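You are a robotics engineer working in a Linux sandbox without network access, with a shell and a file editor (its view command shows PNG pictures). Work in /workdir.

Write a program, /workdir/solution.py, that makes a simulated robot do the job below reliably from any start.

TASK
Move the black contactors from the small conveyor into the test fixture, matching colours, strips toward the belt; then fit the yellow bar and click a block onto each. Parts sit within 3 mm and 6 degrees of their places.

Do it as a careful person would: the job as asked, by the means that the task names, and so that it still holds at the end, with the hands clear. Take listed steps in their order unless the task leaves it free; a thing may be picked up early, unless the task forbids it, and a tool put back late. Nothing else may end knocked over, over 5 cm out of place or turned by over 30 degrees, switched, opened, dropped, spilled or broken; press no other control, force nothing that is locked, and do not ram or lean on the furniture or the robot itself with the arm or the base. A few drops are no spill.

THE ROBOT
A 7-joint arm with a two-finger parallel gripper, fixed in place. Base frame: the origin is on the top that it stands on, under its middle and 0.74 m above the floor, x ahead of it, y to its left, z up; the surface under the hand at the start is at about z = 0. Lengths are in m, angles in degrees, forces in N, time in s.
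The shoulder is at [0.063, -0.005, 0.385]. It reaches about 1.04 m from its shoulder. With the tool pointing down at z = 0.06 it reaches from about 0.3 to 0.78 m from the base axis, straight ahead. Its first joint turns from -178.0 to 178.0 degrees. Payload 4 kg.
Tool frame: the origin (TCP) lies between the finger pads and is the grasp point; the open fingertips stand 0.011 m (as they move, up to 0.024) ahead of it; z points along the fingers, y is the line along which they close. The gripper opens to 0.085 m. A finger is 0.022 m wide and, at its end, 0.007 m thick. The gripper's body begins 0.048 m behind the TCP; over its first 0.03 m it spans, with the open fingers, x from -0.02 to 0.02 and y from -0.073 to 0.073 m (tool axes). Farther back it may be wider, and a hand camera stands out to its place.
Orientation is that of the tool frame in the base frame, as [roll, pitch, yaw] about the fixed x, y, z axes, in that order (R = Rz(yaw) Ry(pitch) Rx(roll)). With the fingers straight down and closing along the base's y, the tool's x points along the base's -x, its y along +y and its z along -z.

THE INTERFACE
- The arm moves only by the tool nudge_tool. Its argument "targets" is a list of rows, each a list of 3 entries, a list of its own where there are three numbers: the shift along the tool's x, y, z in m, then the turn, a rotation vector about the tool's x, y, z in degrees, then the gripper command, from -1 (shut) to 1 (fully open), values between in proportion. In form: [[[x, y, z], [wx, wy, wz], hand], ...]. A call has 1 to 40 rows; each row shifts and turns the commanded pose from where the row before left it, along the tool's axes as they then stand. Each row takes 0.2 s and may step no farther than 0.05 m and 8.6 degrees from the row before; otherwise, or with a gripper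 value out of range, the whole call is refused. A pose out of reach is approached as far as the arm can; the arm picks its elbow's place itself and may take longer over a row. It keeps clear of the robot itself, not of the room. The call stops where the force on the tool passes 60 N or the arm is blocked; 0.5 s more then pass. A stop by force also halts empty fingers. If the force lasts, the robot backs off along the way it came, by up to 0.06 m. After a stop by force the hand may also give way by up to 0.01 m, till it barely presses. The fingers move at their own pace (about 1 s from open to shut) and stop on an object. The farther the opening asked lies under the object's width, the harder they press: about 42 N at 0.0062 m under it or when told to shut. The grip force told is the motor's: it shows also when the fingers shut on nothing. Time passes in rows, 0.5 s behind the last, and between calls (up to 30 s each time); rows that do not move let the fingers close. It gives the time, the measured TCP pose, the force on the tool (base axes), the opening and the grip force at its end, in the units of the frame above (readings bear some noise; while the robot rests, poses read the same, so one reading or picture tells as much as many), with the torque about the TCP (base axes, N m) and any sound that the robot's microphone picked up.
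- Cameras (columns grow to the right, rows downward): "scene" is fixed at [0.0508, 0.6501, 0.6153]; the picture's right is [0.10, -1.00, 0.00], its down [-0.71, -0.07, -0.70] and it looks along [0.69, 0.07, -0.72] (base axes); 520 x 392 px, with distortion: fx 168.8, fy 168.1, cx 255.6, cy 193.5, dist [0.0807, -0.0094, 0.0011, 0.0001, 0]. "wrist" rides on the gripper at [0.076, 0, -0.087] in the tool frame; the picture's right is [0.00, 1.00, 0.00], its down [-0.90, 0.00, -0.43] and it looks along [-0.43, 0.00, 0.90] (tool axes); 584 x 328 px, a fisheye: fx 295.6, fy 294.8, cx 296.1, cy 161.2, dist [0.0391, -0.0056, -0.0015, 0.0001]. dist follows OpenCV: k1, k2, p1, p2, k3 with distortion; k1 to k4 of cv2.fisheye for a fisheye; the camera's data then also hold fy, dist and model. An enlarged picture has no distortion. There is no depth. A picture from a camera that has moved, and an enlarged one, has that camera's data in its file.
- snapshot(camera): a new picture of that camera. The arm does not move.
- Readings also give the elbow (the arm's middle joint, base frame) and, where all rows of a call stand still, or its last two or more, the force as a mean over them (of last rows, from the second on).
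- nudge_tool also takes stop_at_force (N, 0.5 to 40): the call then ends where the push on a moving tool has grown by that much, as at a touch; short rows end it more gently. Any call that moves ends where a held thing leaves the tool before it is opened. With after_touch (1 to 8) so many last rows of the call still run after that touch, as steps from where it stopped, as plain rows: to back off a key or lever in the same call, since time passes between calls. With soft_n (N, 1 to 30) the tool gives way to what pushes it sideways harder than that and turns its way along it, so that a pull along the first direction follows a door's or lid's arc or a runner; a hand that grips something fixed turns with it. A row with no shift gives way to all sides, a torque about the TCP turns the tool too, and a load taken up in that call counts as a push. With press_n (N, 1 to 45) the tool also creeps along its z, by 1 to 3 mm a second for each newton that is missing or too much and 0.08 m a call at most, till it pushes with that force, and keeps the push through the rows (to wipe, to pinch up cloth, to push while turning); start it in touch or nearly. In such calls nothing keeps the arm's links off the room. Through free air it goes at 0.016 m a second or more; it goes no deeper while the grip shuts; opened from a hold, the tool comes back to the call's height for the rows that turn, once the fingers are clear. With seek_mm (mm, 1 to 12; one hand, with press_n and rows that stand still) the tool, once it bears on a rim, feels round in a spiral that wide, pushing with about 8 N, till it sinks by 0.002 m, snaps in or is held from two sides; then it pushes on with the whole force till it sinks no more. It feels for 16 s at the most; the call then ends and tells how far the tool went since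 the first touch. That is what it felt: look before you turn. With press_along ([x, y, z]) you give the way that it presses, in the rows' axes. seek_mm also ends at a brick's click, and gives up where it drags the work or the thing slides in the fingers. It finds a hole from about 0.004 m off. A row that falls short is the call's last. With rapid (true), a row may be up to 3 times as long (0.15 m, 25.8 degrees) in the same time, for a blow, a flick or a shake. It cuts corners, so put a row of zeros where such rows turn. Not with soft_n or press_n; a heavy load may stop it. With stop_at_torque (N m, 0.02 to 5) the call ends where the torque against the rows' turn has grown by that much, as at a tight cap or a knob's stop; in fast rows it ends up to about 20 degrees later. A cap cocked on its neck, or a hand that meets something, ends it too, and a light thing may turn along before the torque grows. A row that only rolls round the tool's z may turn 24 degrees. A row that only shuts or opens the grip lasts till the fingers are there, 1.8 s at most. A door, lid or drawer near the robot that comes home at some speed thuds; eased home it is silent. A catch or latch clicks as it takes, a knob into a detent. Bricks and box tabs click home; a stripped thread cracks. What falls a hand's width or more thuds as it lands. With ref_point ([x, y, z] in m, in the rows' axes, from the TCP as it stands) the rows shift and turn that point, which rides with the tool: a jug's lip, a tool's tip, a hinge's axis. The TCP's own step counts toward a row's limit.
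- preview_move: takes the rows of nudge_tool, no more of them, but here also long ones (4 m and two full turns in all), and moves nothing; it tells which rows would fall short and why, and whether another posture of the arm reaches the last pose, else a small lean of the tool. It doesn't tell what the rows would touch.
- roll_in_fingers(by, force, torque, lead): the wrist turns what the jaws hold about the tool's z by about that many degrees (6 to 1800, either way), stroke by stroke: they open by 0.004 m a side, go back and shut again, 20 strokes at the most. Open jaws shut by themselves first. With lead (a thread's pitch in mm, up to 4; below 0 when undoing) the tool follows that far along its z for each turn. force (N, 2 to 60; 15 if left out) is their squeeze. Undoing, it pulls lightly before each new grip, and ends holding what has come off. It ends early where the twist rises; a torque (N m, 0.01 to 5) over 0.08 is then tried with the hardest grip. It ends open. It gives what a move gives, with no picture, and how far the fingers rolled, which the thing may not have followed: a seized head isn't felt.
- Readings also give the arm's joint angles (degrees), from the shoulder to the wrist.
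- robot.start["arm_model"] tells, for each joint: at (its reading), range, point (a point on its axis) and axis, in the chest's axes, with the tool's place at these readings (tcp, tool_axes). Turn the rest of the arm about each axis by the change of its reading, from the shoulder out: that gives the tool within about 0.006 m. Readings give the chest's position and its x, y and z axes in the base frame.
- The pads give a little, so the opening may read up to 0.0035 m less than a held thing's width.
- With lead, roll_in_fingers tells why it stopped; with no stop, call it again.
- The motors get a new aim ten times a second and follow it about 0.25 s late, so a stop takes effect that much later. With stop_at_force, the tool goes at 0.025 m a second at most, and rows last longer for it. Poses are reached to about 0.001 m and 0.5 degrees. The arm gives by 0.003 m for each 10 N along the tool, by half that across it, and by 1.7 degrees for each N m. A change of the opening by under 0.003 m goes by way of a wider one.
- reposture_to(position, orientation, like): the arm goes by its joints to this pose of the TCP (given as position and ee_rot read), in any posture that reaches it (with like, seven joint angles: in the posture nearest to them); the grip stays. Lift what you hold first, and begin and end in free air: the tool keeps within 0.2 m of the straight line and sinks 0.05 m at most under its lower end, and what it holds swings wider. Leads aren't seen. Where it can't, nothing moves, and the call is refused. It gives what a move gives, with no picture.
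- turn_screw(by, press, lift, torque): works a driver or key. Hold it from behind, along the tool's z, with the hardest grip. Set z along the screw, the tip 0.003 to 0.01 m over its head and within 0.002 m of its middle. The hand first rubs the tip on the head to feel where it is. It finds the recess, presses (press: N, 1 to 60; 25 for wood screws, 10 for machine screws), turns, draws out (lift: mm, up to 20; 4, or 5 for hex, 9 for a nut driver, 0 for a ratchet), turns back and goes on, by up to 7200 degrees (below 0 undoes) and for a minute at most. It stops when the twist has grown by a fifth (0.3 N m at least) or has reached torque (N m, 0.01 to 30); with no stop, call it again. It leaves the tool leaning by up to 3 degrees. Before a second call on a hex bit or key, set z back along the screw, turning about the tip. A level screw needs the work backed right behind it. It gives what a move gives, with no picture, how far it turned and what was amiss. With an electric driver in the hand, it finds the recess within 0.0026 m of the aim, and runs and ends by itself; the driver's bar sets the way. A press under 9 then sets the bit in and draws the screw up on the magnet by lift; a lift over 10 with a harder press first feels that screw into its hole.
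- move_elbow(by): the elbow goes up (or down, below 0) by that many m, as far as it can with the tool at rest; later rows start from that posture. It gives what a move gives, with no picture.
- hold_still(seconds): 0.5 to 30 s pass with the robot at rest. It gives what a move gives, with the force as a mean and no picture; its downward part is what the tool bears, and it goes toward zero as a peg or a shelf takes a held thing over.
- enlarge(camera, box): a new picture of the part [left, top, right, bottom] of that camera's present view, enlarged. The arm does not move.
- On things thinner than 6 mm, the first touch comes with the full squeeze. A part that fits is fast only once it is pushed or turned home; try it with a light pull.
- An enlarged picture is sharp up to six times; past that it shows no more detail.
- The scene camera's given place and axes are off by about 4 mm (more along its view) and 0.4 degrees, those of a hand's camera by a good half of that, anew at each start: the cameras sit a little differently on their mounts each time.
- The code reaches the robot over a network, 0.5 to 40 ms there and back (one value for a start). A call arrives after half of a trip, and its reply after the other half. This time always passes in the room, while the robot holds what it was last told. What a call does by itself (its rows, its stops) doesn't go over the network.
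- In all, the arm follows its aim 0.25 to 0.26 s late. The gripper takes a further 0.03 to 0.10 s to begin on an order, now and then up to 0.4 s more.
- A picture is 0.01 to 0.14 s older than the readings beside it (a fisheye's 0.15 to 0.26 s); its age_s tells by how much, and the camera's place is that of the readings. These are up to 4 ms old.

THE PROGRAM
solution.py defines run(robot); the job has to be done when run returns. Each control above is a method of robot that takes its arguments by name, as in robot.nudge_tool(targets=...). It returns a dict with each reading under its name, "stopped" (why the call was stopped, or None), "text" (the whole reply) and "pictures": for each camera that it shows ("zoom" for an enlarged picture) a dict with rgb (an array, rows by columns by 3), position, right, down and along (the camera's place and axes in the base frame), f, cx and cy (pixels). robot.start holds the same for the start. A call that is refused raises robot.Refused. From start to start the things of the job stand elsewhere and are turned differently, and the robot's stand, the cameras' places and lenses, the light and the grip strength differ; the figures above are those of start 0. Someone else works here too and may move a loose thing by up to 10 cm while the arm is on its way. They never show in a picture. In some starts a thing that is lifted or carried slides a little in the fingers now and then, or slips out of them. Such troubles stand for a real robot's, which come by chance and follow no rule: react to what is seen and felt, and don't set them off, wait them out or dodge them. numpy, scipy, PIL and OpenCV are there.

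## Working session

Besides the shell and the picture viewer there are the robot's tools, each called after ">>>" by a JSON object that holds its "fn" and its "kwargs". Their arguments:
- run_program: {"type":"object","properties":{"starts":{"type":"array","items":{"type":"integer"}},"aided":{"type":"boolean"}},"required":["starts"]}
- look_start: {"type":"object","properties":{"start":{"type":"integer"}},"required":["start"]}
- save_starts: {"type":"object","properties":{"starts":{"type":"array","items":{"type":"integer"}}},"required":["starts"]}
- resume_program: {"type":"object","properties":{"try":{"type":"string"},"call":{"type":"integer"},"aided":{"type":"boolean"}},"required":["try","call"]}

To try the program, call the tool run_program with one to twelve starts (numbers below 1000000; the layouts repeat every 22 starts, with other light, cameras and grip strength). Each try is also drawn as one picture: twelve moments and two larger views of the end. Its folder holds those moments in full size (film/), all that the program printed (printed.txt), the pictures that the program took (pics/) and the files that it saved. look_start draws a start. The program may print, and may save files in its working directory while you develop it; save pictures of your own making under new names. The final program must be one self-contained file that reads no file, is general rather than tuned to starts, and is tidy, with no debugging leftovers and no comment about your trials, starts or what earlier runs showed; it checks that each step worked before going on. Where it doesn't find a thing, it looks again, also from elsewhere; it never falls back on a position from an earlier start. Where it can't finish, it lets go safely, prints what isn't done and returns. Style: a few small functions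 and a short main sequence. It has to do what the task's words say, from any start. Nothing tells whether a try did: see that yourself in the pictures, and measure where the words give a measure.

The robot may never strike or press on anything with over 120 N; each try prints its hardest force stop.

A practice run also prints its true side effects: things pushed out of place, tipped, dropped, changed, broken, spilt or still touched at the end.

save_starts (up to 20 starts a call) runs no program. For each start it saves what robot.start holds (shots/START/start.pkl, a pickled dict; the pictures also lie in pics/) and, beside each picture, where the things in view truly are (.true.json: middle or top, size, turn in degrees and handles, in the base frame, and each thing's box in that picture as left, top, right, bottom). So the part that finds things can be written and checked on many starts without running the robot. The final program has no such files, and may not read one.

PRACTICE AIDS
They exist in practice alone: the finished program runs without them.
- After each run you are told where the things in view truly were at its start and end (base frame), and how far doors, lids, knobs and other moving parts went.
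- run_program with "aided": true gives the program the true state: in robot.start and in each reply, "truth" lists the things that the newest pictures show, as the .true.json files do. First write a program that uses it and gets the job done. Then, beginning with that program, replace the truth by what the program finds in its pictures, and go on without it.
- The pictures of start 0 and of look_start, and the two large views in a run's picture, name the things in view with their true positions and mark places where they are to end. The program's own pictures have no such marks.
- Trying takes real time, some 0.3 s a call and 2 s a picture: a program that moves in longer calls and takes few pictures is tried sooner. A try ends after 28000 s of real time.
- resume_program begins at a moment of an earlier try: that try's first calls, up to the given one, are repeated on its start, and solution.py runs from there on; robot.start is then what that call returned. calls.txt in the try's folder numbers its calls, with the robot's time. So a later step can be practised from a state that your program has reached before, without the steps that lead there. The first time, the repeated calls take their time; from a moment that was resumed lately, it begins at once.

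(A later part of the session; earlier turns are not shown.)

```bash
cd /workdir && cat dev/src/c_vision.py dev/src/d_arm.py
```

```text
# ---------------------------------------------------------------- vision

CONTRAST = np.array([0.25, 0.35, 0.25, 0.3])  # a step that counts as a full edge, for each channel
RESTING = (30, 30, 0.02, 0.02, 0.02, 20)  # how freely a fit may shift and turn a part that stands on something


class View:
    """A picture of the hand camera, split into the channels of COLOURS."""

    def __init__(self, picture, pose, hand):
        self.lens, self.pose, self.hand = picture, pose, hand
        rgb = picture["rgb"].astype(np.float32)
        bright = rgb[rgb.sum(2) >= np.median(rgb.sum(2))] + 1
        rgb = cv2.GaussianBlur(rgb / np.median(bright / bright.mean(1, keepdims=True), axis=0), (0, 0), 0.7)
        level = rgb.mean(2) + 0.25 * np.percentile(rgb, 90)
        redness = (rgb[..., 0] - rgb[..., 1:].mean(2)) / level
        blueness = (rgb[..., 2] - rgb[..., :2].mean(2)) / level
        self.channels = (np.dstack([np.log(level), redness, blueness, np.maximum(redness, blueness)]) / CONTRAST).astype(np.float32)

    def project(self, points):
        return project(self.lens, apply(inv(self.pose), points))

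    def contains(self, points):
        pixels = self.project(points)
        return np.all((pixels > 2) & (pixels < np.array(self.channels.shape[1::-1]) - 3), axis=-1)

    def outline(self, thing, others):
        """The part of a thing's outline that is in the picture."""
        edges = outline(thing, self.pose[:3, 3], [self.hand, *others])
        return [column[self.contains(edges[0])] for column in edges]

    def sample(self, points):
        """The channels where a grid of points appears."""
        if not len(points):
            return np.zeros((*points.shape[:2], 4))
        return cv2.remap(self.channels, self.project(points).astype(np.float32), None, cv2.INTER_LINEAR,
                         borderMode=cv2.BORDER_REPLICATE)


def project(lens, points):
    """The pixels of points that are given in the camera's frame."""
    across = norm(points[..., :2], axis=-1, keepdims=True) + 1e-9
    angle = np.minimum(np.arctan2(across, points[..., 2:]), 1.5)
    if lens.get("model") == "fisheye":
        radius = angle * np.polyval([*lens["dist"][::-1], 1], angle ** 2)
    else:
        radius = np.tan(angle)
    return points[..., :2] / across * radius * [lens["f"], lens.get("fy", lens["f"])] + [lens["cx"], lens["cy"]]


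def cast(eye, points, things):
    """Where the rays from the eye to the points first meet a thing (1 at the point), and its colour there."""
    depth, colour = np.full(len(points), np.inf), np.tile(COLOURS["bench"], (len(points), 1))
    rays = (points - eye) / norm(points - eye, axis=1, keepdims=True)
    for thing in things:
        near = np.flatnonzero(norm(np.cross(thing.middle - eye, rays), axis=1) < thing.shape.radius)
        if len(near):
            local = inv(thing.pose)
            hit, shade = thing.shape.cast(apply(local, eye), apply(local, points[near]))
            first = hit < depth[near]
            depth[near[first]], colour[near[first]] = hit[first], shade[first]
    return depth, colour


def outline(thing, eye, others):
    """The edge points of a thing that the eye sees: each with the way across the edge, the channel that
    shows it and the sign of the step in that channel (0 between faces of one colour)."""
    points, directions = thing.shape.edges
    points = apply(thing.pose, points)
    shown = (1 - cast(eye, points, [thing, *others])[0]) * norm(points - eye, axis=1) < 1
    points, across = points[shown], np.cross(directions[shown] @ thing.pose[:3, :3].T, points[shown] - eye)
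    across /= norm(across, axis=1, keepdims=True) + 1e-9
    ahead, behind = (cast(eye, points + side * across, [thing, *others])[1] for side in (0.7, -0.7))
    channel = np.abs(ahead - behind).argmax(1)
    return points, across, channel, np.sign(ahead - behind)[np.arange(len(points)), channel]


def search(shape, view, centre, radius, attitudes, cell, count=1, seen_with=(), clear_of=()):
    """Slides a shape, in each attitude, over the bench round a centre. Gives the poses that match best.

    Some things may be named that are in the picture with it at the centre, and some that leave it no room."""
    half, border = int(radius / cell), int(shape.radius / cell) + 8
    steps = cell * np.arange(-half - border, half + border + 1)
    eye = view.pose[:3, 3]

    @functools.lru_cache(None)
    def plane(z):
        grid = np.stack(np.meshgrid(centre[0] + steps, centre[1] + steps, [z], indexing="ij"), axis=-1)[:, :, 0]
        return cv2.split(cv2.GaussianBlur(view.sample(grid), (0, 0), 0.6))

    def window(point, z, channel):
        i, j = np.clip(np.round((point[:2] - centre[:2]) / cell).astype(int) + border, 0, 2 * border)
        return plane(z)[channel][i:i + 2 * half + 1, j:j + 2 * half + 1]

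    best, choice = np.zeros((2 * half + 1,) * 2), np.zeros((2 * half + 1,) * 2, int)
    for index, attitude in enumerate(attitudes):
        points, across, channels, signs = outline(Thing(shape, shift(*centre[:2]) @ attitude), eye, seen_with)
        chosen = np.flatnonzero(signs)
        chosen = chosen[::1 + len(chosen) // 160]
        score = np.zeros(best.shape, np.float32)
        for i in chosen:
            z = 5 * round(points[i, 2] / 5)
            point = points[i] + (eye - points[i]) * (z - points[i, 2]) / (eye[2] - points[i, 2])
            side = 1.5 * cell * signs[i] * across[i] / (norm(across[i, :2]) + 1e-9)
            score += np.clip(window(point + side, z, channels[i]) - window(point - side, z, channels[i]), -1, 1)
        score /= len(chosen) + 20
        choice[score > best], best = index, np.maximum(score, best)
    offsets = cell * (np.indices(best.shape).reshape(2, -1).T - half)
    middles = np.c_[centre[:2] + offsets, np.full(best.size, apply(attitudes[0], shape.middle)[2])]
    best[clearance(middles, clear_of).reshape(best.shape) < 4] = 0
    matches = []
    for _ in range(count):
        i, j = np.unravel_index(best.argmax(), best.shape)
        place = shift(centre[0] + cell * (i - half), centre[1] + cell * (j - half))
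        matches.append(place @ attitudes[choice[i, j]])
        cv2.circle(best, (int(j), int(i)), int(min(22, radius / 3) / cell), -1, -1)
    return matches


def search_near(thing, views, others, pivot, turns, slides, width):
    """Tries a thing in some turns about a pivot and some slides along its axes, looking that far to both sides
    of the edges. Gives the score and the pose of each turn's best slide, the best first."""
    slides, matches = apply(pivot, slides) - pivot[:3, 3], []
    for rotation in turns:
        turned, evidence = Thing(thing.shape, pivot @ rotation @ inv(pivot) @ thing.pose), []
        for view in views:
            points, across, channels, signs = view.outline(turned, others)
            ahead, behind = (view.sample((points + side * across)[:, None] + slides)[np.arange(len(points)), :, channels]
                             for side in (width, -width))
            change = np.clip(ahead - behind, -1, 1)
            evidence += list(np.where(signs[:, None], signs[:, None] * change, 0.4 * np.abs(change)))
        score = sum(evidence, np.zeros(len(slides))) / (len(evidence) + 60 * len(views))
        matches.append((score.max(), shift(*slides[score.argmax()]) @ turned.pose))
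    return sorted(matches, key=lambda match: -match[0])


def measure(thing, view, others, reach):
    """Looks across each visible edge point for the real edge. Gives the points, the ways across,
    how far off the edge lies, how clear it is, and whether it was expected to show."""
    points, across, channels, signs = view.outline(thing, others)
    pixel = norm(points - view.pose[:3, 3], axis=1, keepdims=True) / view.lens["f"]
    offsets = np.maximum(reach, 2 * pixel) * np.linspace(-1, 1, 41)
    rows = np.arange(len(points))
    ahead, behind = (view.sample(points[:, None] + (offsets + side * np.maximum(0.4, 1.2 * pixel))[..., None] * across[:, None])
                     [rows, :, channels] for side in (1, -1))
    steps = np.where(signs[:, None], signs[:, None] * (ahead - behind), np.abs(ahead - behind))
    peak = (steps * (1 - 0.3 * np.linspace(-1, 1, 41) ** 2)).argmax(1)
    strength = np.clip(1.5 * steps[rows, peak] - 0.15, 0, 1) * (peak % 40 > 0)
    return points, across, offsets[rows, peak], strength, signs != 0


def leverage(points, across, frame):
    """How a shift and a turn in the axes of a frame carry the points across their edges."""
    across = across @ frame[:3, :3]
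    return np.c_[across, np.radians(np.cross(apply(inv(frame), points), across))]


def solve(levers, offsets, weights, slack, moved):
    """The step that best explains the offsets, heedless of stray ones, when the whole move keeps within its slack."""
    stiffness = np.diag(1 / np.square(slack))
    step = np.zeros(len(slack))
    for scale in (4, 2, 1, 0.5, 0.3):
        weighted = levers.T * weights / (1 + ((offsets - levers @ step) / scale) ** 2)
        step = np.linalg.solve(weighted @ levers + stiffness, weighted @ offsets - stiffness @ moved)
    return step


def fit(thing, views, others, slack=RESTING, frame=None):
    """Moves a thing onto its edges in the views. Gives the share of the expected edges that then match."""
    frame = shift(*thing.middle) if frame is None else frame
    carried, moved = inv(frame) @ thing.pose, np.zeros(6)
    for reach in (3.5, 2.5, 1.5, 1, 1):
        readings = [measure(thing, view, others, reach) for view in views]
        points, across, offsets, strength, expected = (np.concatenate(column) for column in zip(*readings))
        step = solve(leverage(points, across, frame), offsets, strength * np.where(expected, 1, 0.25), slack, moved)
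        frame, moved = nudged(frame, step), moved + step
        thing.pose = frame @ carried
    tolerance = max(0.8, 1.2 * norm(thing.middle - views[0].pose[:3, 3]) / views[0].lens["f"])
    return np.sum(strength * expected * (np.abs(offsets) < tolerance)) / (expected.sum() + 15)


def best_fit(shape, poses, views, others, *options):
    """Fits a shape from each of the poses. Gives the best match and its pose."""
    things = [Thing(shape, pose) for pose in poses]
    qualities = [fit(thing, views, others, *options) for thing in things]
    return max(qualities), things[np.argmax(qualities)].pose


def calibrate(fixture, views):
    """Refines the fixture's pose together with how the camera sits on the hand. Gives both: that as a correction."""
    slack, moved, mount = (*RESTING, 3, 3, 3, 0.4, 0.4, 0.4), np.zeros(12), np.eye(4)
    for reach in (5, 4, 2.5, 1.5, 1, 0.7, 0.7):
        readings = []
        for view in views:
            points, across, offsets, strength, expected = measure(
                Thing(MARKINGS, fixture), view, [Thing(FIXTURE, fixture)], reach)
            levers = np.c_[leverage(points, across, fixture), -leverage(points, across, view.pose)]
            readings.append((levers, offsets, 10 * strength * expected))
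        step = solve(*(np.concatenate(column) for column in zip(*readings)), slack, moved)
        fixture, mount, moved = nudged(fixture, step[:6]), nudged(mount, step[6:]), moved + step
        for view in views:
            view.pose = nudged(view.pose, step[6:])
    return fixture, mount


def headings(step, span=360, around=0):
    return [turn(z=around + angle) for angle in np.arange(-span / 2, span / 2, step)]


# ---------------------------------------------------------------- arm

SHOULDER, WRIST = np.array([60, 0, 385]), 309.5
DOWN = turn(x=180)
OPEN = 85


def posture(pose):
    """A tool pose in the arm's terms: the wrist's bearing and radius, the TCP's height, two leans and the twist."""
    wrist = apply(pose, [0, 0, -WRIST]) - SHOULDER
    local = turn(z=-bearing(wrist)) @ pose
    lean = np.array([local[1, 2], -local[0, 2]])
    lean *= tilt(local @ DOWN) / (norm(lean) + 1e-9)
    return np.array([bearing(wrist), norm(wrist[:2]), pose[2, 3], *lean, bearing((turn(*-lean) @ local)[:, 0])])


def tool_pose(azimuth, radius, height, lean_x, lean_y, twist):
    attitude = turn(z=azimuth) @ turn(lean_x, lean_y) @ turn(z=twist) @ DOWN
    wrist = apply(shift(*SHOULDER) @ turn(z=azimuth), [radius, 0, 0])
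    return shift(*(wrist + WRIST * attitude[:3, 2])[:2], height) @ attitude


def sweep(start, end):
    """The tool poses on the way from one posture to another, a row apart."""
    first, last = tool_pose(*start), tool_pose(*end)
    arc = np.radians(abs(end[0] - start[0])) * max(start[1], end[1])
    count = int(max(norm(last[:3, 3] - first[:3, 3]) / 30, arc / 30, np.abs(end - start)[[0, 3, 4, 5]].sum() / 8)) + 1
    return [tool_pose(*step) for step in np.linspace(start, end, count + 1)[1:]]


def strain(pose):
    """How near a tool pose takes the arm to its limits; infinite beyond them."""
    stretch, twist = norm(apply(pose, [0, 0, -WRIST]) - SHOULDER), abs(posture(pose)[5])
    if not 255 < stretch < 720 or twist > 170:
        return np.inf
    return max(0, stretch - 690, 285 - stretch) + max(0, twist - 120) / 3


class Arm:
    """Moves the tool, works the fingers and takes pictures."""

    def __init__(self, robot):
        self.robot, self.opening = robot, OPEN
        self.holds = None  # the gap between the fingers while they hold a part
        self.heard = ""
        self.read(robot.start)
        self.lens = robot.start["pictures"]["wrist"]
        camera = shift(*1000 * np.asarray(self.lens["position"]))
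        camera[:3, :3] = Rotation.from_matrix(np.c_[self.lens["right"], self.lens["down"], self.lens["along"]]).as_matrix()
        self.camera = inv(self.pose) @ camera

    def read(self, reply):
        self.reading, self.gap, self.pose = reply, 1000 * reply["finger_gap"], shift(*1000 * np.asarray(reply["position"]))
        self.pose[:3, :3] = Rotation.from_euler("xyz", reply["ee_rot"], degrees=True).as_matrix()
        self.heard += str(reply.get("heard") or "")

    def follow(self, path, rest=4, **options):
        """Runs through the poses and comes to rest. Tells whether that went through without a stop."""
        steps = [inv(a) @ b for a, b in zip([self.pose, *path], path)] + [np.eye(4)] * rest
        rows = [[(step[:3, 3] / 1000).tolist(), rotvec(step).tolist(), 2 * self.opening / OPEN - 1] for step in steps]
        for first in range(0, len(rows), 40):
            self.read(self.robot.nudge_tool(targets=rows[first:first + 40], **options))
            if self.holds and abs(self.gap - self.holds) > 4:
                raise Trouble("a part slipped out of the fingers")
            if self.reading["stopped"]:
                return False
        return True

    def move(self, goal, pace=20, **options):
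        """Goes straight to a pose, by rows of at most that many mm."""
        start = self.pose
        step = np.r_[(inv(start) @ goal)[:3, 3], rotvec(inv(start) @ goal)]
        count = int(max(norm(step[:3]) / pace, norm(step[3:]) / 5)) + 1
        return self.follow([nudged(start, step * (row + 1) / count) for row in range(count)], **options)

    def slide(self, way, pace=20, **options):
        """Shifts the tool by a vector in the base frame, which leaves its attitude exactly as it is."""
        return self.move(shift(*way) @ self.pose, pace, **options)

    def align(self, goal, radius):
        """Moves to a pose, and again while the tool is so turned that it matters at that distance from it."""
        for _ in range(5):
            if not self.move(goal) or radius * np.radians(norm(rotvec(inv(goal) @ self.pose))) < 0.9:
                return

    def grip(self, opening):
        self.opening = min(opening, OPEN)
        self.follow([], rest=2)

    def look(self, points=None):
        """Takes a picture with the hand camera, enlarged round the points if there are any."""
        if points is None:
            picture = self.robot.snapshot(camera="wrist")["pictures"]["wrist"]
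        else:
            pixels = project(self.lens, apply(inv(self.pose @ self.camera), points))
            size = np.array(self.lens["rgb"].shape[1::-1])
            half = np.clip(np.ptp(pixels, axis=0) / 2 + 15, 50, size / 2)
            middle = np.clip((pixels.min(0) + pixels.max(0)) / 2, half, size - half)
            frame = [int(edge) for edge in (*middle - half, *middle + half)]
            picture = self.robot.enlarge(camera="wrist", box=frame)["pictures"]["zoom"]
        return View(picture, self.pose @ self.camera, Thing(hand(round(self.gap)), self.pose))
```

```bash
cd /workdir && cat dev/src/e_cell.py dev/src/f_survey.py dev/src/g_skills.py dev/src/z_dev.py
```

```text
# ---------------------------------------------------------------- workplace

MARGIN = 14  # the clearance kept on the way between places
BACK = 60  # how far back from a grasp the hand looks at the part


class Cell:
    """The arm and what is known of the things round it."""

    def __init__(self, robot):
        self.arm = Arm(robot)
        self.fixture, self.fixed, self.parts = None, [Thing(STAND, np.eye(4))], []
        self.held, self.in_hand = None, None

    def set_fixture(self, pose):
        self.fixture = pose
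        self.fixed[1:] = Thing(FIXTURE, pose), Thing(CONVEYOR, pose), Thing(LEAFLET, pose @ LEAFLET_POSE)

    def others(self, part=None):
        return self.fixed + [other for other in self.parts if other is not part]

    def room(self, body, poses, part=None):
        """The least clearance of the points of a body in any of the poses, from everything but one part."""
        return min(clearance(apply(pose, body), self.others(part)).min() for pose in poses)

    def travel(self, goal):
        """Rises as far as needed, swings over to the goal and comes down to it."""
        arm = self.arm
        body = hand(round(arm.gap)).skin
        if self.held:
            body = np.vstack([body, apply(self.in_hand, self.held.shape.skin)])
        start, end = posture(arm.pose), posture(goal)
        roll = arm.reading["joint angles"][6]
        start[5] = roll + wrap(start[5] - roll)
        routes = []
        for height in max(start[2], end[2]) + np.arange(0, 200, 15):
            up, over = (np.r_[corner[:2], height, corner[3:]] for corner in (start, end))
            room = self.room(body, [tool_pose(*up), *sweep(up, over)], self.held)
            routes.append((room, up, over))
            if room >= MARGIN:
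                break
        room, up, over = max(routes, key=lambda route: route[0])
        if room < 3:
            raise Trouble("there is no free way for the hand")
        legs = sweep(start, up), sweep(up, over), sweep(over, end)
        if not arm.follow([pose for leg in legs for pose in (*leg, leg[-1])]):
            raise Trouble(f"the arm was stopped: {arm.reading['stopped']}")

    def view(self, target, distance, facing, points=None):
        """Looks down on a point from a distance, with the camera facing about the given bearing."""
        radial = turn(z=bearing(target - SHOULDER))
        options = []
        for lean, swing in itertools.product(range(-40, 41, 10), range(-60, 61, 15)):
            pose = (shift(*target) @ radial @ turn(y=lean) @ inv(radial) @ turn(z=facing + swing + 180)
                    @ DOWN @ shift(z=-distance))
            options.append((strain(pose) + abs(lean) + abs(swing), pose))
        for cost, pose in sorted(options, key=lambda option: option[0]):
            if cost < np.inf and self.room(hand(OPEN).skin, [pose]) > MARGIN:
                self.travel(pose)
                return self.arm.look(points)
        raise Trouble("there is no place to look from")

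    def view_station(self, x, y, z, distance, facing, points=None):
        """The same, for a point and a bearing in the fixture's frame."""
        return self.view(apply(self.fixture, [x, y, z]), distance, bearing(self.fixture[:, 0]) + facing, points)

# ---------------------------------------------------------------- survey

GOOD = 0.5  # the share of matching edges from which a part counts as seen


def scan(cell):
    """Pictures of the bench: first from where the arm stands, then from round its base."""
    yield cell.arm.look()
    here = posture(cell.arm.pose)[0]
    for azimuth in sorted(range(-80, 81, 32), key=lambda azimuth: abs(azimuth - here)):
        cell.travel(tool_pose(azimuth, 440, 340, 0, 0, 100 * np.sign(posture(cell.arm.pose)[5])))
        yield cell.arm.look()


def find_fixture(cell):
    """Finds the row of pockets, makes sure of it from above and measures it."""
    for view in scan(cell):
        below = view.pose[:3, 3] - 1.2 * view.pose[:3, 2] * view.pose[2, 3] / view.pose[2, 2]
        row = Thing(ROW, search(ROW, view, below, 340, headings(3, 180), 3)[0])
        if fit(row, [view], []) < 0.25 or not 350 < norm(row.middle[:2]) < 800:
            continue
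        across = bearing(row.pose[:, 0] * np.sign(row.pose[:3, 0] @ row.middle))
        view = cell.view(row.middle, 280, across)
        guesses = [search(ROW, view, row.middle, 220, headings(1, 8, across + side), 2)[0] for side in (0, 180)]
        quality, pose = max((best_fit(MARKINGS, [guess], [view], [Thing(FIXTURE, guess)]) for guess in guesses),
                            key=lambda match: match[0])
        log('  fixture', quality, pose)
        if quality > 0.4:
            cell.set_fixture(pose)
            return
    raise Trouble("the fixture was not found")


def calibrate_on_fixture(cell):
    """Measures the fixture and the camera's mount from several sides. Gives each pocket's kind of contactor."""
    views = []
    for y, half, distance, facing in ((0, 170, 230, 0), (105, 70, 120, -30), (70, 90, 70, -180), (-70, 90, 70, -250),
                                      (-105, 70, 140, -110)):
        corners = apply(cell.fixture, list(itertools.product((-55, 25), (y - half, y + half), [FLOOR])))
        views.append(cell.view_station(-25, y, FLOOR, distance, facing, corners))
    fixture, correction = calibrate(cell.fixture, views)
    cell.arm.camera = cell.arm.camera @ correction
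    cell.set_fixture(fixture)
    kinds = []
    for y in POCKETS:
        ends = apply(fixture, [[(x, y + side, FLOOR) for x in (-49, -46, -43) for side in (-19, -16, 16, 19)]])
        _, redness, blueness, _ = views[0].sample(ends).mean((0, 1))
        kinds.append(RED if redness > blueness else BLUE)
    return kinds


def look_closely(cell, part):
    """An enlarged picture of a part, or of the middle of a long one."""
    return cell.arm.look(apply(part.pose, part.shape.corners.clip(-90, 90)))


def refine(cell, part, others, span):
    """Measures an upright part that is about where it was thought, turned within the span. Tells whether it is there."""
    view, yaw = look_closely(cell, part), bearing(part.pose[:, 0])
    attitudes = [shift(z=part.pose[2, 3]) @ heading for heading in headings(max(2, span / 36), span, yaw)]
    poses = search(part.shape, view, part.pose[:3, 3], 12, attitudes, 0.8, 2, seen_with=[view.hand, *others])
    if span > 90:
        poses += [pose @ turn(z=90) for pose in poses]
    quality, pose = best_fit(part.shape, [part.pose, *poses], [view], others)
    log('   refine', part.kind.name, quality, pose, view=view, thing=Thing(part.shape, pose), others=others)
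    if quality > GOOD:
        part.pose = pose
    return quality > GOOD


def detect(cell, kinds, view, centre, radius, attitudes, lost=None):
    """Yields the unknown parts of those kinds that the picture shows round a centre, the best match first."""
    others = cell.others(lost)
    matches = [Part(kind, pose) for kind in kinds
               for pose in search(kind.shape, view, centre, radius, attitudes, 1.2, 4, clear_of=others)]
    qualities = {match: fit(match, [view], others) for match in matches}
    log('   window', sorted(np.round(list(qualities.values()), 2).tolist())[::-1])
    for match in sorted(matches, key=qualities.get, reverse=True):
        whole = view.contains(apply(match.pose, match.shape.corners.clip(-30, 30))).all()
        if qualities[match] > 0.3 and whole and clearance(match.middle[None], cell.others(lost))[0] > 4:
            if refine(cell, match, cell.others(lost), 180 if match.kind is BLOCK else 12):
                yield match


def find_parts(cell, kinds, count, places, radius, attitudes):
    """Looks at one place after the other, and then from other sides, until that many parts of those kinds are known."""
    for facing, place in itertools.product((-90, -200, 0), places):
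        if sum(part.kind in kinds for part in cell.parts) >= count:
            return
        centre, reach = apply(cell.fixture, place), (-radius - 30, radius + 30)
        view = cell.view_station(*place, 2.2 * radius, facing, centre + grid(reach, reach, [0]))
        for part in detect(cell, kinds, view, centre, radius, attitudes):
            cell.parts.append(part)


def survey(cell):
    """Finds the contactors on the belt, and the bar and the blocks on the bench."""
    yaw = bearing(cell.fixture[:, 0])
    on_belt = [shift(z=BELT) @ heading for side in (0, 180) for heading in headings(6, 36, yaw + side)]
    find_parts(cell, (RED, BLUE), len(POCKETS), grid([130], (-150, 0, 150), [BELT]), 80, on_belt)
    find_parts(cell, (BAR,), 1, [(-140, 0, 0)], 120, headings(1.5, 180))
    find_parts(cell, (BLOCK,), len(POCKETS), grid((-150, -10, 130), (-220, -340), [0]), 85, headings(10, 180))

# ---------------------------------------------------------------- handling

SQUEEZE = 9  # how much narrower than a part the fingers are told to close
RELEASE = 6  # how much wider than a part the fingers open to let it go
# Ways to fit the hand into a tight spot: their cost, the fingers' play round the part, a sideways and an upward shift.
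SQUEEZES = ((0, 12, 0, 0), (15, 6, 0, 0), (25, 6, 0, 3), (30, 6, 6, 0), (30, 6, -6, 0), (50, 6, 11, 2), (50, 6, -11, 2))


@dataclass
class Plan:
    cost: float
    width: float = 0
    opening: float = 0
    grasp: np.ndarray = None  # the tool's pose in the part's frame
    seat: np.ndarray = None


def grasps(kind):
    """The ways to grip a part: its width, and the tool's pose in its frame."""
    for (closing, width), side, lean in itertools.product(kind.widths.items(), (0, 180), range(-180, 180, 5)):
        yield width, (shift(z=kind.pivot) @ turn(z=closing + side) @ turn(y=lean) @ DOWN
                      @ shift(z=kind.depth - fingertip(width)))


def effort(pose, near):
    """How awkward it is for the arm to work at a pose and to get there from one near it."""
    lean = tilt(pose @ DOWN)
    return lean + strain(pose) + strain(near) if lean < 51 else np.inf


def crowding(room):
    return 8 * max(0, 7 - room) if room > 0.5 else np.inf


def plan(cell, part, seats):
    """The easiest way to take a part to one of the seats."""
    options = []
    for index, (width, grasp) in enumerate(grasps(part.kind)):
        cost = effort(part.pose @ grasp, part.pose @ grasp @ shift(z=-BACK)) + 2 * (max(part.kind.widths.values()) - width)
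        for seat in [seat @ turn(z=spin) for seat in seats for spin in part.kind.turns if cost < np.inf]:
            options.append((cost + effort(seat @ grasp, shift(z=BACK) @ seat @ grasp), index, width, grasp, seat))
    best, at_part = Plan(np.inf), {}
    for cost, index, width, plain, seat in sorted(options, key=lambda option: option[0]):
        for extra, play, aside, up in SQUEEZES:
            if cost + extra >= best.cost:
                break
            grasp = plain @ shift(aside, 0, -up)
            if (index, extra, aside) not in at_part:
                at_part[index, extra, aside] = crowding(room_to_pick(cell, part, grasp, width, width + play))
            total = cost + extra + at_part[index, extra, aside]
            if total < best.cost:
                total += crowding(cell.room(hand(width + RELEASE).skin, [seat @ grasp], part))
            if total < best.cost:
                best = Plan(total, width, width + play, grasp, seat)
    return best


def room_to_pick(cell, part, grasp, width, opening):
    """The clearance that the hand has while it takes a part out along its fingers."""
    pose = part.pose @ grasp
    room = cell.room(hand(opening).skin, [pose @ shift(z=fingertip(width) - fingertip(opening))], part)
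    if room > 0:
        way_out = [pose @ shift(z=-back) for back in (15, 35, BACK)]
        room = min(room, cell.room(hand(opening).skin, way_out, part),
                   cell.room(apply(inv(grasp), part.shape.skin), way_out, part) + 7)
    return room


def relocate(cell, part):
    """Looks for a part that is no longer where it was."""
    log('   MOVED?', part.kind.name, part.pose, [(x['name'][:4], x['centre'], x['yaw'], x['tilt']) for x in _TRUTH])
    for facing in (-90, -200, 0):
        view = cell.view(part.middle, 220, bearing(cell.fixture[:, 0]) + facing, part.middle + grid((-140, 140), (-140, 140), [0]))
        step, span = 1.5 if part.kind is BAR else 8, 360 / len(part.kind.turns)
        attitudes = [shift(z=part.pose[2, 3]) @ heading for heading in headings(step, span)]
        for match in detect(cell, [part.kind], view, part.middle, 110, attitudes, part):
            part.pose = match.pose
            return
    raise Trouble(f"a {part.kind.name} was not found")


def pick(cell, part, seats):
    """Takes up a part with a grasp that suits one of the seats. Gives that seat."""
    arm = cell.arm
    for _ in range(5):
        way = plan(cell, part, seats)
        cost, width, grasp, seat = way.cost, way.width, way.grasp, way.seat
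        if cost == np.inf:
            raise Trouble(f"a {part.kind.name} cannot be gripped where it is")
        log('  plan', part.kind.name, cost, width, tilt(part.pose @ grasp @ DOWN), posture(part.pose @ grasp)[5], posture(seat @ grasp)[5])
        arm.opening, before = way.opening, part.pose
        cell.travel(part.pose @ grasp @ shift(z=-BACK))
        if not refine(cell, part, cell.others(part), 12):
            relocate(cell, part)
        elif apart(before, part.pose, part.shape.corners.clip(-30, 30)) < 4:
            break
    else:
        raise Trouble(f"a {part.kind.name} does not stay in place")
    goal = part.pose @ grasp
    arm.move(goal @ shift(z=-40), rest=2)
    if not arm.slide((goal - arm.pose)[:3, 3], pace=5, rest=2, stop_at_force=8):
        arm.move(goal @ shift(z=-BACK))
        raise Trouble(f"the fingers met something on their way to a {part.kind.name}")
    arm.grip(width - SQUEEZE)
    log('  gripped', arm.gap, inv(goal) @ arm.pose)
    if abs(arm.gap - width) > 4:
        arm.grip(way.opening)
        arm.move(goal @ shift(z=-BACK))
        raise Trouble(f"the fingers missed a {part.kind.name}")
    miss = (inv(arm.pose) @ goal)[:3, 3]
    cell.held, cell.in_hand, arm.holds, arm.heard = part, shift(miss[0], 0, miss[2]) @ inv(grasp), arm.gap, ""
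    arm.move(arm.pose @ shift(z=-BACK), pace=12)
    return seat


def measure_in_hand(cell):
    """Measures how the part sits between the fingers."""
    arm, part = cell.arm, cell.held
    part.pose = arm.pose @ cell.in_hand
    view, others, pivot = look_closely(cell, part), cell.others(part), arm.pose @ shift(z=12)
    for reach, swing in ((8, 10), (20, 40)):
        steps, pitches = range(-reach, reach + 1), [turn(y=pitch) for pitch in range(-swing, swing + 1, 2)]
        matches = search_near(part, [view], others, pivot, pitches, grid(steps, [0], steps), 0.7)
        poses = [part.pose, *(pose for _, pose in matches[:5])]
        quality, pose = best_fit(part.shape, poses, [view], others, (10, 1, 10, 0.3, 10, 0.5), pivot)
        log('  in hand', part.kind.name, quality, inv(pivot) @ pose @ inv(part.pose) @ pivot, view=view, thing=Thing(part.shape, pose), others=others)
        if quality > GOOD:
            cell.in_hand = inv(arm.pose) @ pose
            return
    raise Trouble(f"the {part.kind.name} is not seen between the fingers")


def press_in(cell, seat):
    """Lowers the held part until it bears, and feels for the way in if it stops short. Tells whether it is home."""
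    arm = cell.arm

    def height():
        return (arm.pose @ cell.in_hand - seat)[2, 3]

    def home():
        log('  down', inv(seat) @ arm.pose @ cell.in_hand, arm.reading['wrist_force'], arm.heard, arm.gap, str(arm.reading['stopped'])[:50])
        return "snap" in arm.heard if cell.held.kind is BLOCK else height() < 1.5

    arm.slide((0, 0, -height() - 14), pace=2.5, rest=0, stop_at_force=14)
    if home():
        return True
    arm.follow([], rest=3, press_n=15, seek_mm=4, press_along=(-arm.pose[2, :3]).tolist())
    return home()


def place(cell, seat):
    """Sets the held part down in a seat and lets it go."""
    arm, part, width = cell.arm, cell.held, cell.arm.gap
    cell.travel(shift(z=part.kind.hover + 10) @ seat @ inv(cell.in_hand))
    for _ in range(3):
        measure_in_hand(cell)
        arm.align(shift(z=part.kind.hover) @ seat @ inv(cell.in_hand), part.shape.radius)
        log('  hover', inv(seat) @ arm.pose @ cell.in_hand)
        arm.slide((*(seat - arm.pose @ cell.in_hand)[:2, 3], 0), rest=0)
        if press_in(cell, seat):
            break
        arm.move(shift(z=part.kind.hover + 5) @ seat @ inv(cell.in_hand), pace=8)
    else:
        raise Trouble(f"a {part.kind.name} does not go into its place")
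    arm.holds = None
    arm.grip(width + RELEASE + 0.5)
    cell.held, part.pose = None, seat
    arm.move(shift(z=BACK) @ arm.pose, pace=15)
    refine(cell, part, cell.others(part), 12)
    log('  placed', inv(seat) @ part.pose)


def transfer(cell, part, seats, again=False):
    try:
        seat = pick(cell, part, seats)
        place(cell, seat)
        return seat
    except Trouble as trouble:
        log('TROUBLE', trouble, cell.arm.pose)
        print('TROUBLE', trouble)
        arm = cell.arm
        where = (arm.pose @ shift(z=10))[:3, 3] if cell.held else part.middle
        arm.holds, cell.held = None, None
        arm.grip(max(arm.gap + 18, 30)); arm.slide((0, 0, 50)); arm.slide((0, 0, 10))
        arm.opening = OPEN
        old, part.pose = part.pose, shift(5000)
        where = where * [1, 1, 0] + [0, 0, min(where[2], 60)]
        for distance, half in ((220, 130), (90, 55)):
            for facing in (-90, -210, 30):
                try:
                    view = cell.view(where, distance, bearing(cell.fixture[:, 0]) + facing, where + grid((-half, half), (-half, half), [0]))
                except Trouble as t:
                    log('TROUBLE', t); continue
                name = {RED: 'mini', BLUE: 'low', BAR: 'clamp', BLOCK: 'aux'}[part.kind]
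                true = min((t for t in _TRUTH if name in t['name'] and min(norm(np.array(t['centre']) * 1000 - p.middle) for p in cell.parts) > 8), key=lambda t: norm(np.array(t['centre'][:2]) * 1000 - where[:2]), default=None)
                log('DATA', part.kind.name, distance, repr((where.round(1).tolist(), true)))
            if true: where = np.array(true['centre']) * 1000
        _pk.dump([(p.kind.name, p.pose) for p in cell.parts if p is not part], open('known%d.pkl' % _CALLS[0], 'wb'))
        if true and (true['tilt'] == 0):
            part.pose = shift(*where[:2], true['foot_top_z'][0] * 1000) @ turn(z=true['yaw'] + 90)
            if part.kind in (RED, BLUE):
                guesses = [part.pose, part.pose @ turn(z=180)]
                part.pose = best_fit(part.shape, guesses, [view], cell.others(part))[1]
            if not again:
                return transfer(cell, part, seats, True)
        part.pose = shift(*(where - part.shape.middle))
        return None


def run(robot):
    cell = Cell(robot)
    find_fixture(cell)
    kinds = calibrate_on_fixture(cell)
    log('fixture', cell.fixture, cell.arm.camera, [kind.name for kind in kinds])
    survey(cell)
    for part in cell.parts:
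        log('part', part.kind.name, part.pose)
    filled = []
    pockets = {y: kind for y, kind in zip(POCKETS, kinds)}
    for part in sorted((part for part in cell.parts if part.kind in (RED, BLUE)), key=lambda part: norm(part.middle)):
        y = max(y for y in pockets if pockets[y] is part.kind)
        del pockets[y]
        if transfer(cell, part, [cell.fixture @ shift(0, y, FLOOR)]) is not None:
            filled.append(y)
    bar = next(part for part in cell.parts if part.kind is BAR)
    transfer(cell, bar, [cell.fixture @ BAR_SEAT])
    seats = [cell.fixture @ shift(0, y, FLOOR) @ BLOCK_SEAT for y in filled]
    blocks = [part for part in cell.parts if part.kind is BLOCK]
    for part in sorted(blocks, key=lambda block: -np.nan_to_num(plan(cell, block, seats).cost, posinf=-1)):
        seat = transfer(cell, part, seats) if seats else None
        seats = [other for other in seats if seat is None or norm(other[:3, 3] - seat[:3, 3]) > 1]
    cell.view_station(0, 0, 0, 260, 0)

# ---------------------------------------------------------------- development harness
import pickle as _pk, time as _tm, traceback as _tb
_TRUTH = []
_LOG = open('log.txt', 'w'); _N = [0]; _T0 = _tm.time(); _CALLS = [0]


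def _fmt(v):
    if isinstance(v, np.ndarray) and v.shape == (4, 4):
        return '<%.1f %.1f %.1f | %.1f %.1f %.1f>' % (*v[:3, 3], *rotvec(v))
    return '%.2f' % v if isinstance(v, (float, np.floating)) else str(v)


def log(*values, view=None, thing=None, others=()):
    tag = ''
    if view is not None and thing is not None:
        im = (255 * (view.lens['rgb'] / 255) ** 0.65).astype(np.uint8)
        P, A, O, S, E = measure(thing, view, others, 1)
        for uv, o, s, e in zip(view.project(P), O, S, E):
            col = ((0, 255, 0) if s > 0.3 and abs(o) < 0.8 else (255, 0, 0)) if e else (0, 200, 255)
            cv2.circle(im, tuple(np.round(uv * 16).astype(int)), 20, col, -1, cv2.LINE_AA, 4)
        _N[0] += 1; tag = ' [o%03d]' % _N[0]
        if _TRUTH:
            x = min(_TRUTH, key=lambda x: norm(np.array(x['centre']) * 1000 - thing.middle))
            tag += ' TRUE-EST %s dyaw %.1f tilt %s/%.1f' % ((np.array(x['centre']) * 1000 - thing.middle).round(1), (x['yaw'] + 90 - bearing(thing.pose[:, 0]) + 90) % 180 - 90, x['tilt'], tilt(thing.pose))
        cv2.imwrite('o%03d.jpg' % _N[0], im[..., ::-1])
    print('c%d t%d' % (_CALLS[0], _tm.time() - _T0), *map(_fmt, values), tag, file=_LOG, flush=True)


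class _Spy:
    def __init__(self, robot):
        self._r, self.start, self.Refused = robot, robot.start, robot.Refused

    def __getattr__(self, name):
        def call(**kw):
            r = getattr(self._r, name)(**kw); _CALLS[0] += 1
            if r.get('stopped') or r.get('heard'):
                log('    !', name, str(r.get('stopped'))[:70], r.get('heard'), r.get('position'), r.get('finger_gap'), r.get('wrist_force'))
            if name in ('snapshot', 'enlarge'):
                _TRUTH[:] = r.get('truth') or []
                _pk.dump({k: v for k, v in r.items() if k != 'text'}, open('v%03d.pkl' % _CALLS[0], 'wb'))
            j = r.get('joint angles')
            if j is not None:
                print(_CALLS[0], name, r.get('time'), r.get('position'), r.get('ee_rot'), j, r.get('finger_gap'), r.get('wrist_force'), file=_JOINTS, flush=True)
            return r
        return call


_JOINTS = open('joints.txt', 'w')
_run = run


def run(robot):
    try:
        _run(_Spy(robot))
    except Exception:
        log(_tb.format_exc()); print(_tb.format_exc()[-500:])
    log('end')
```

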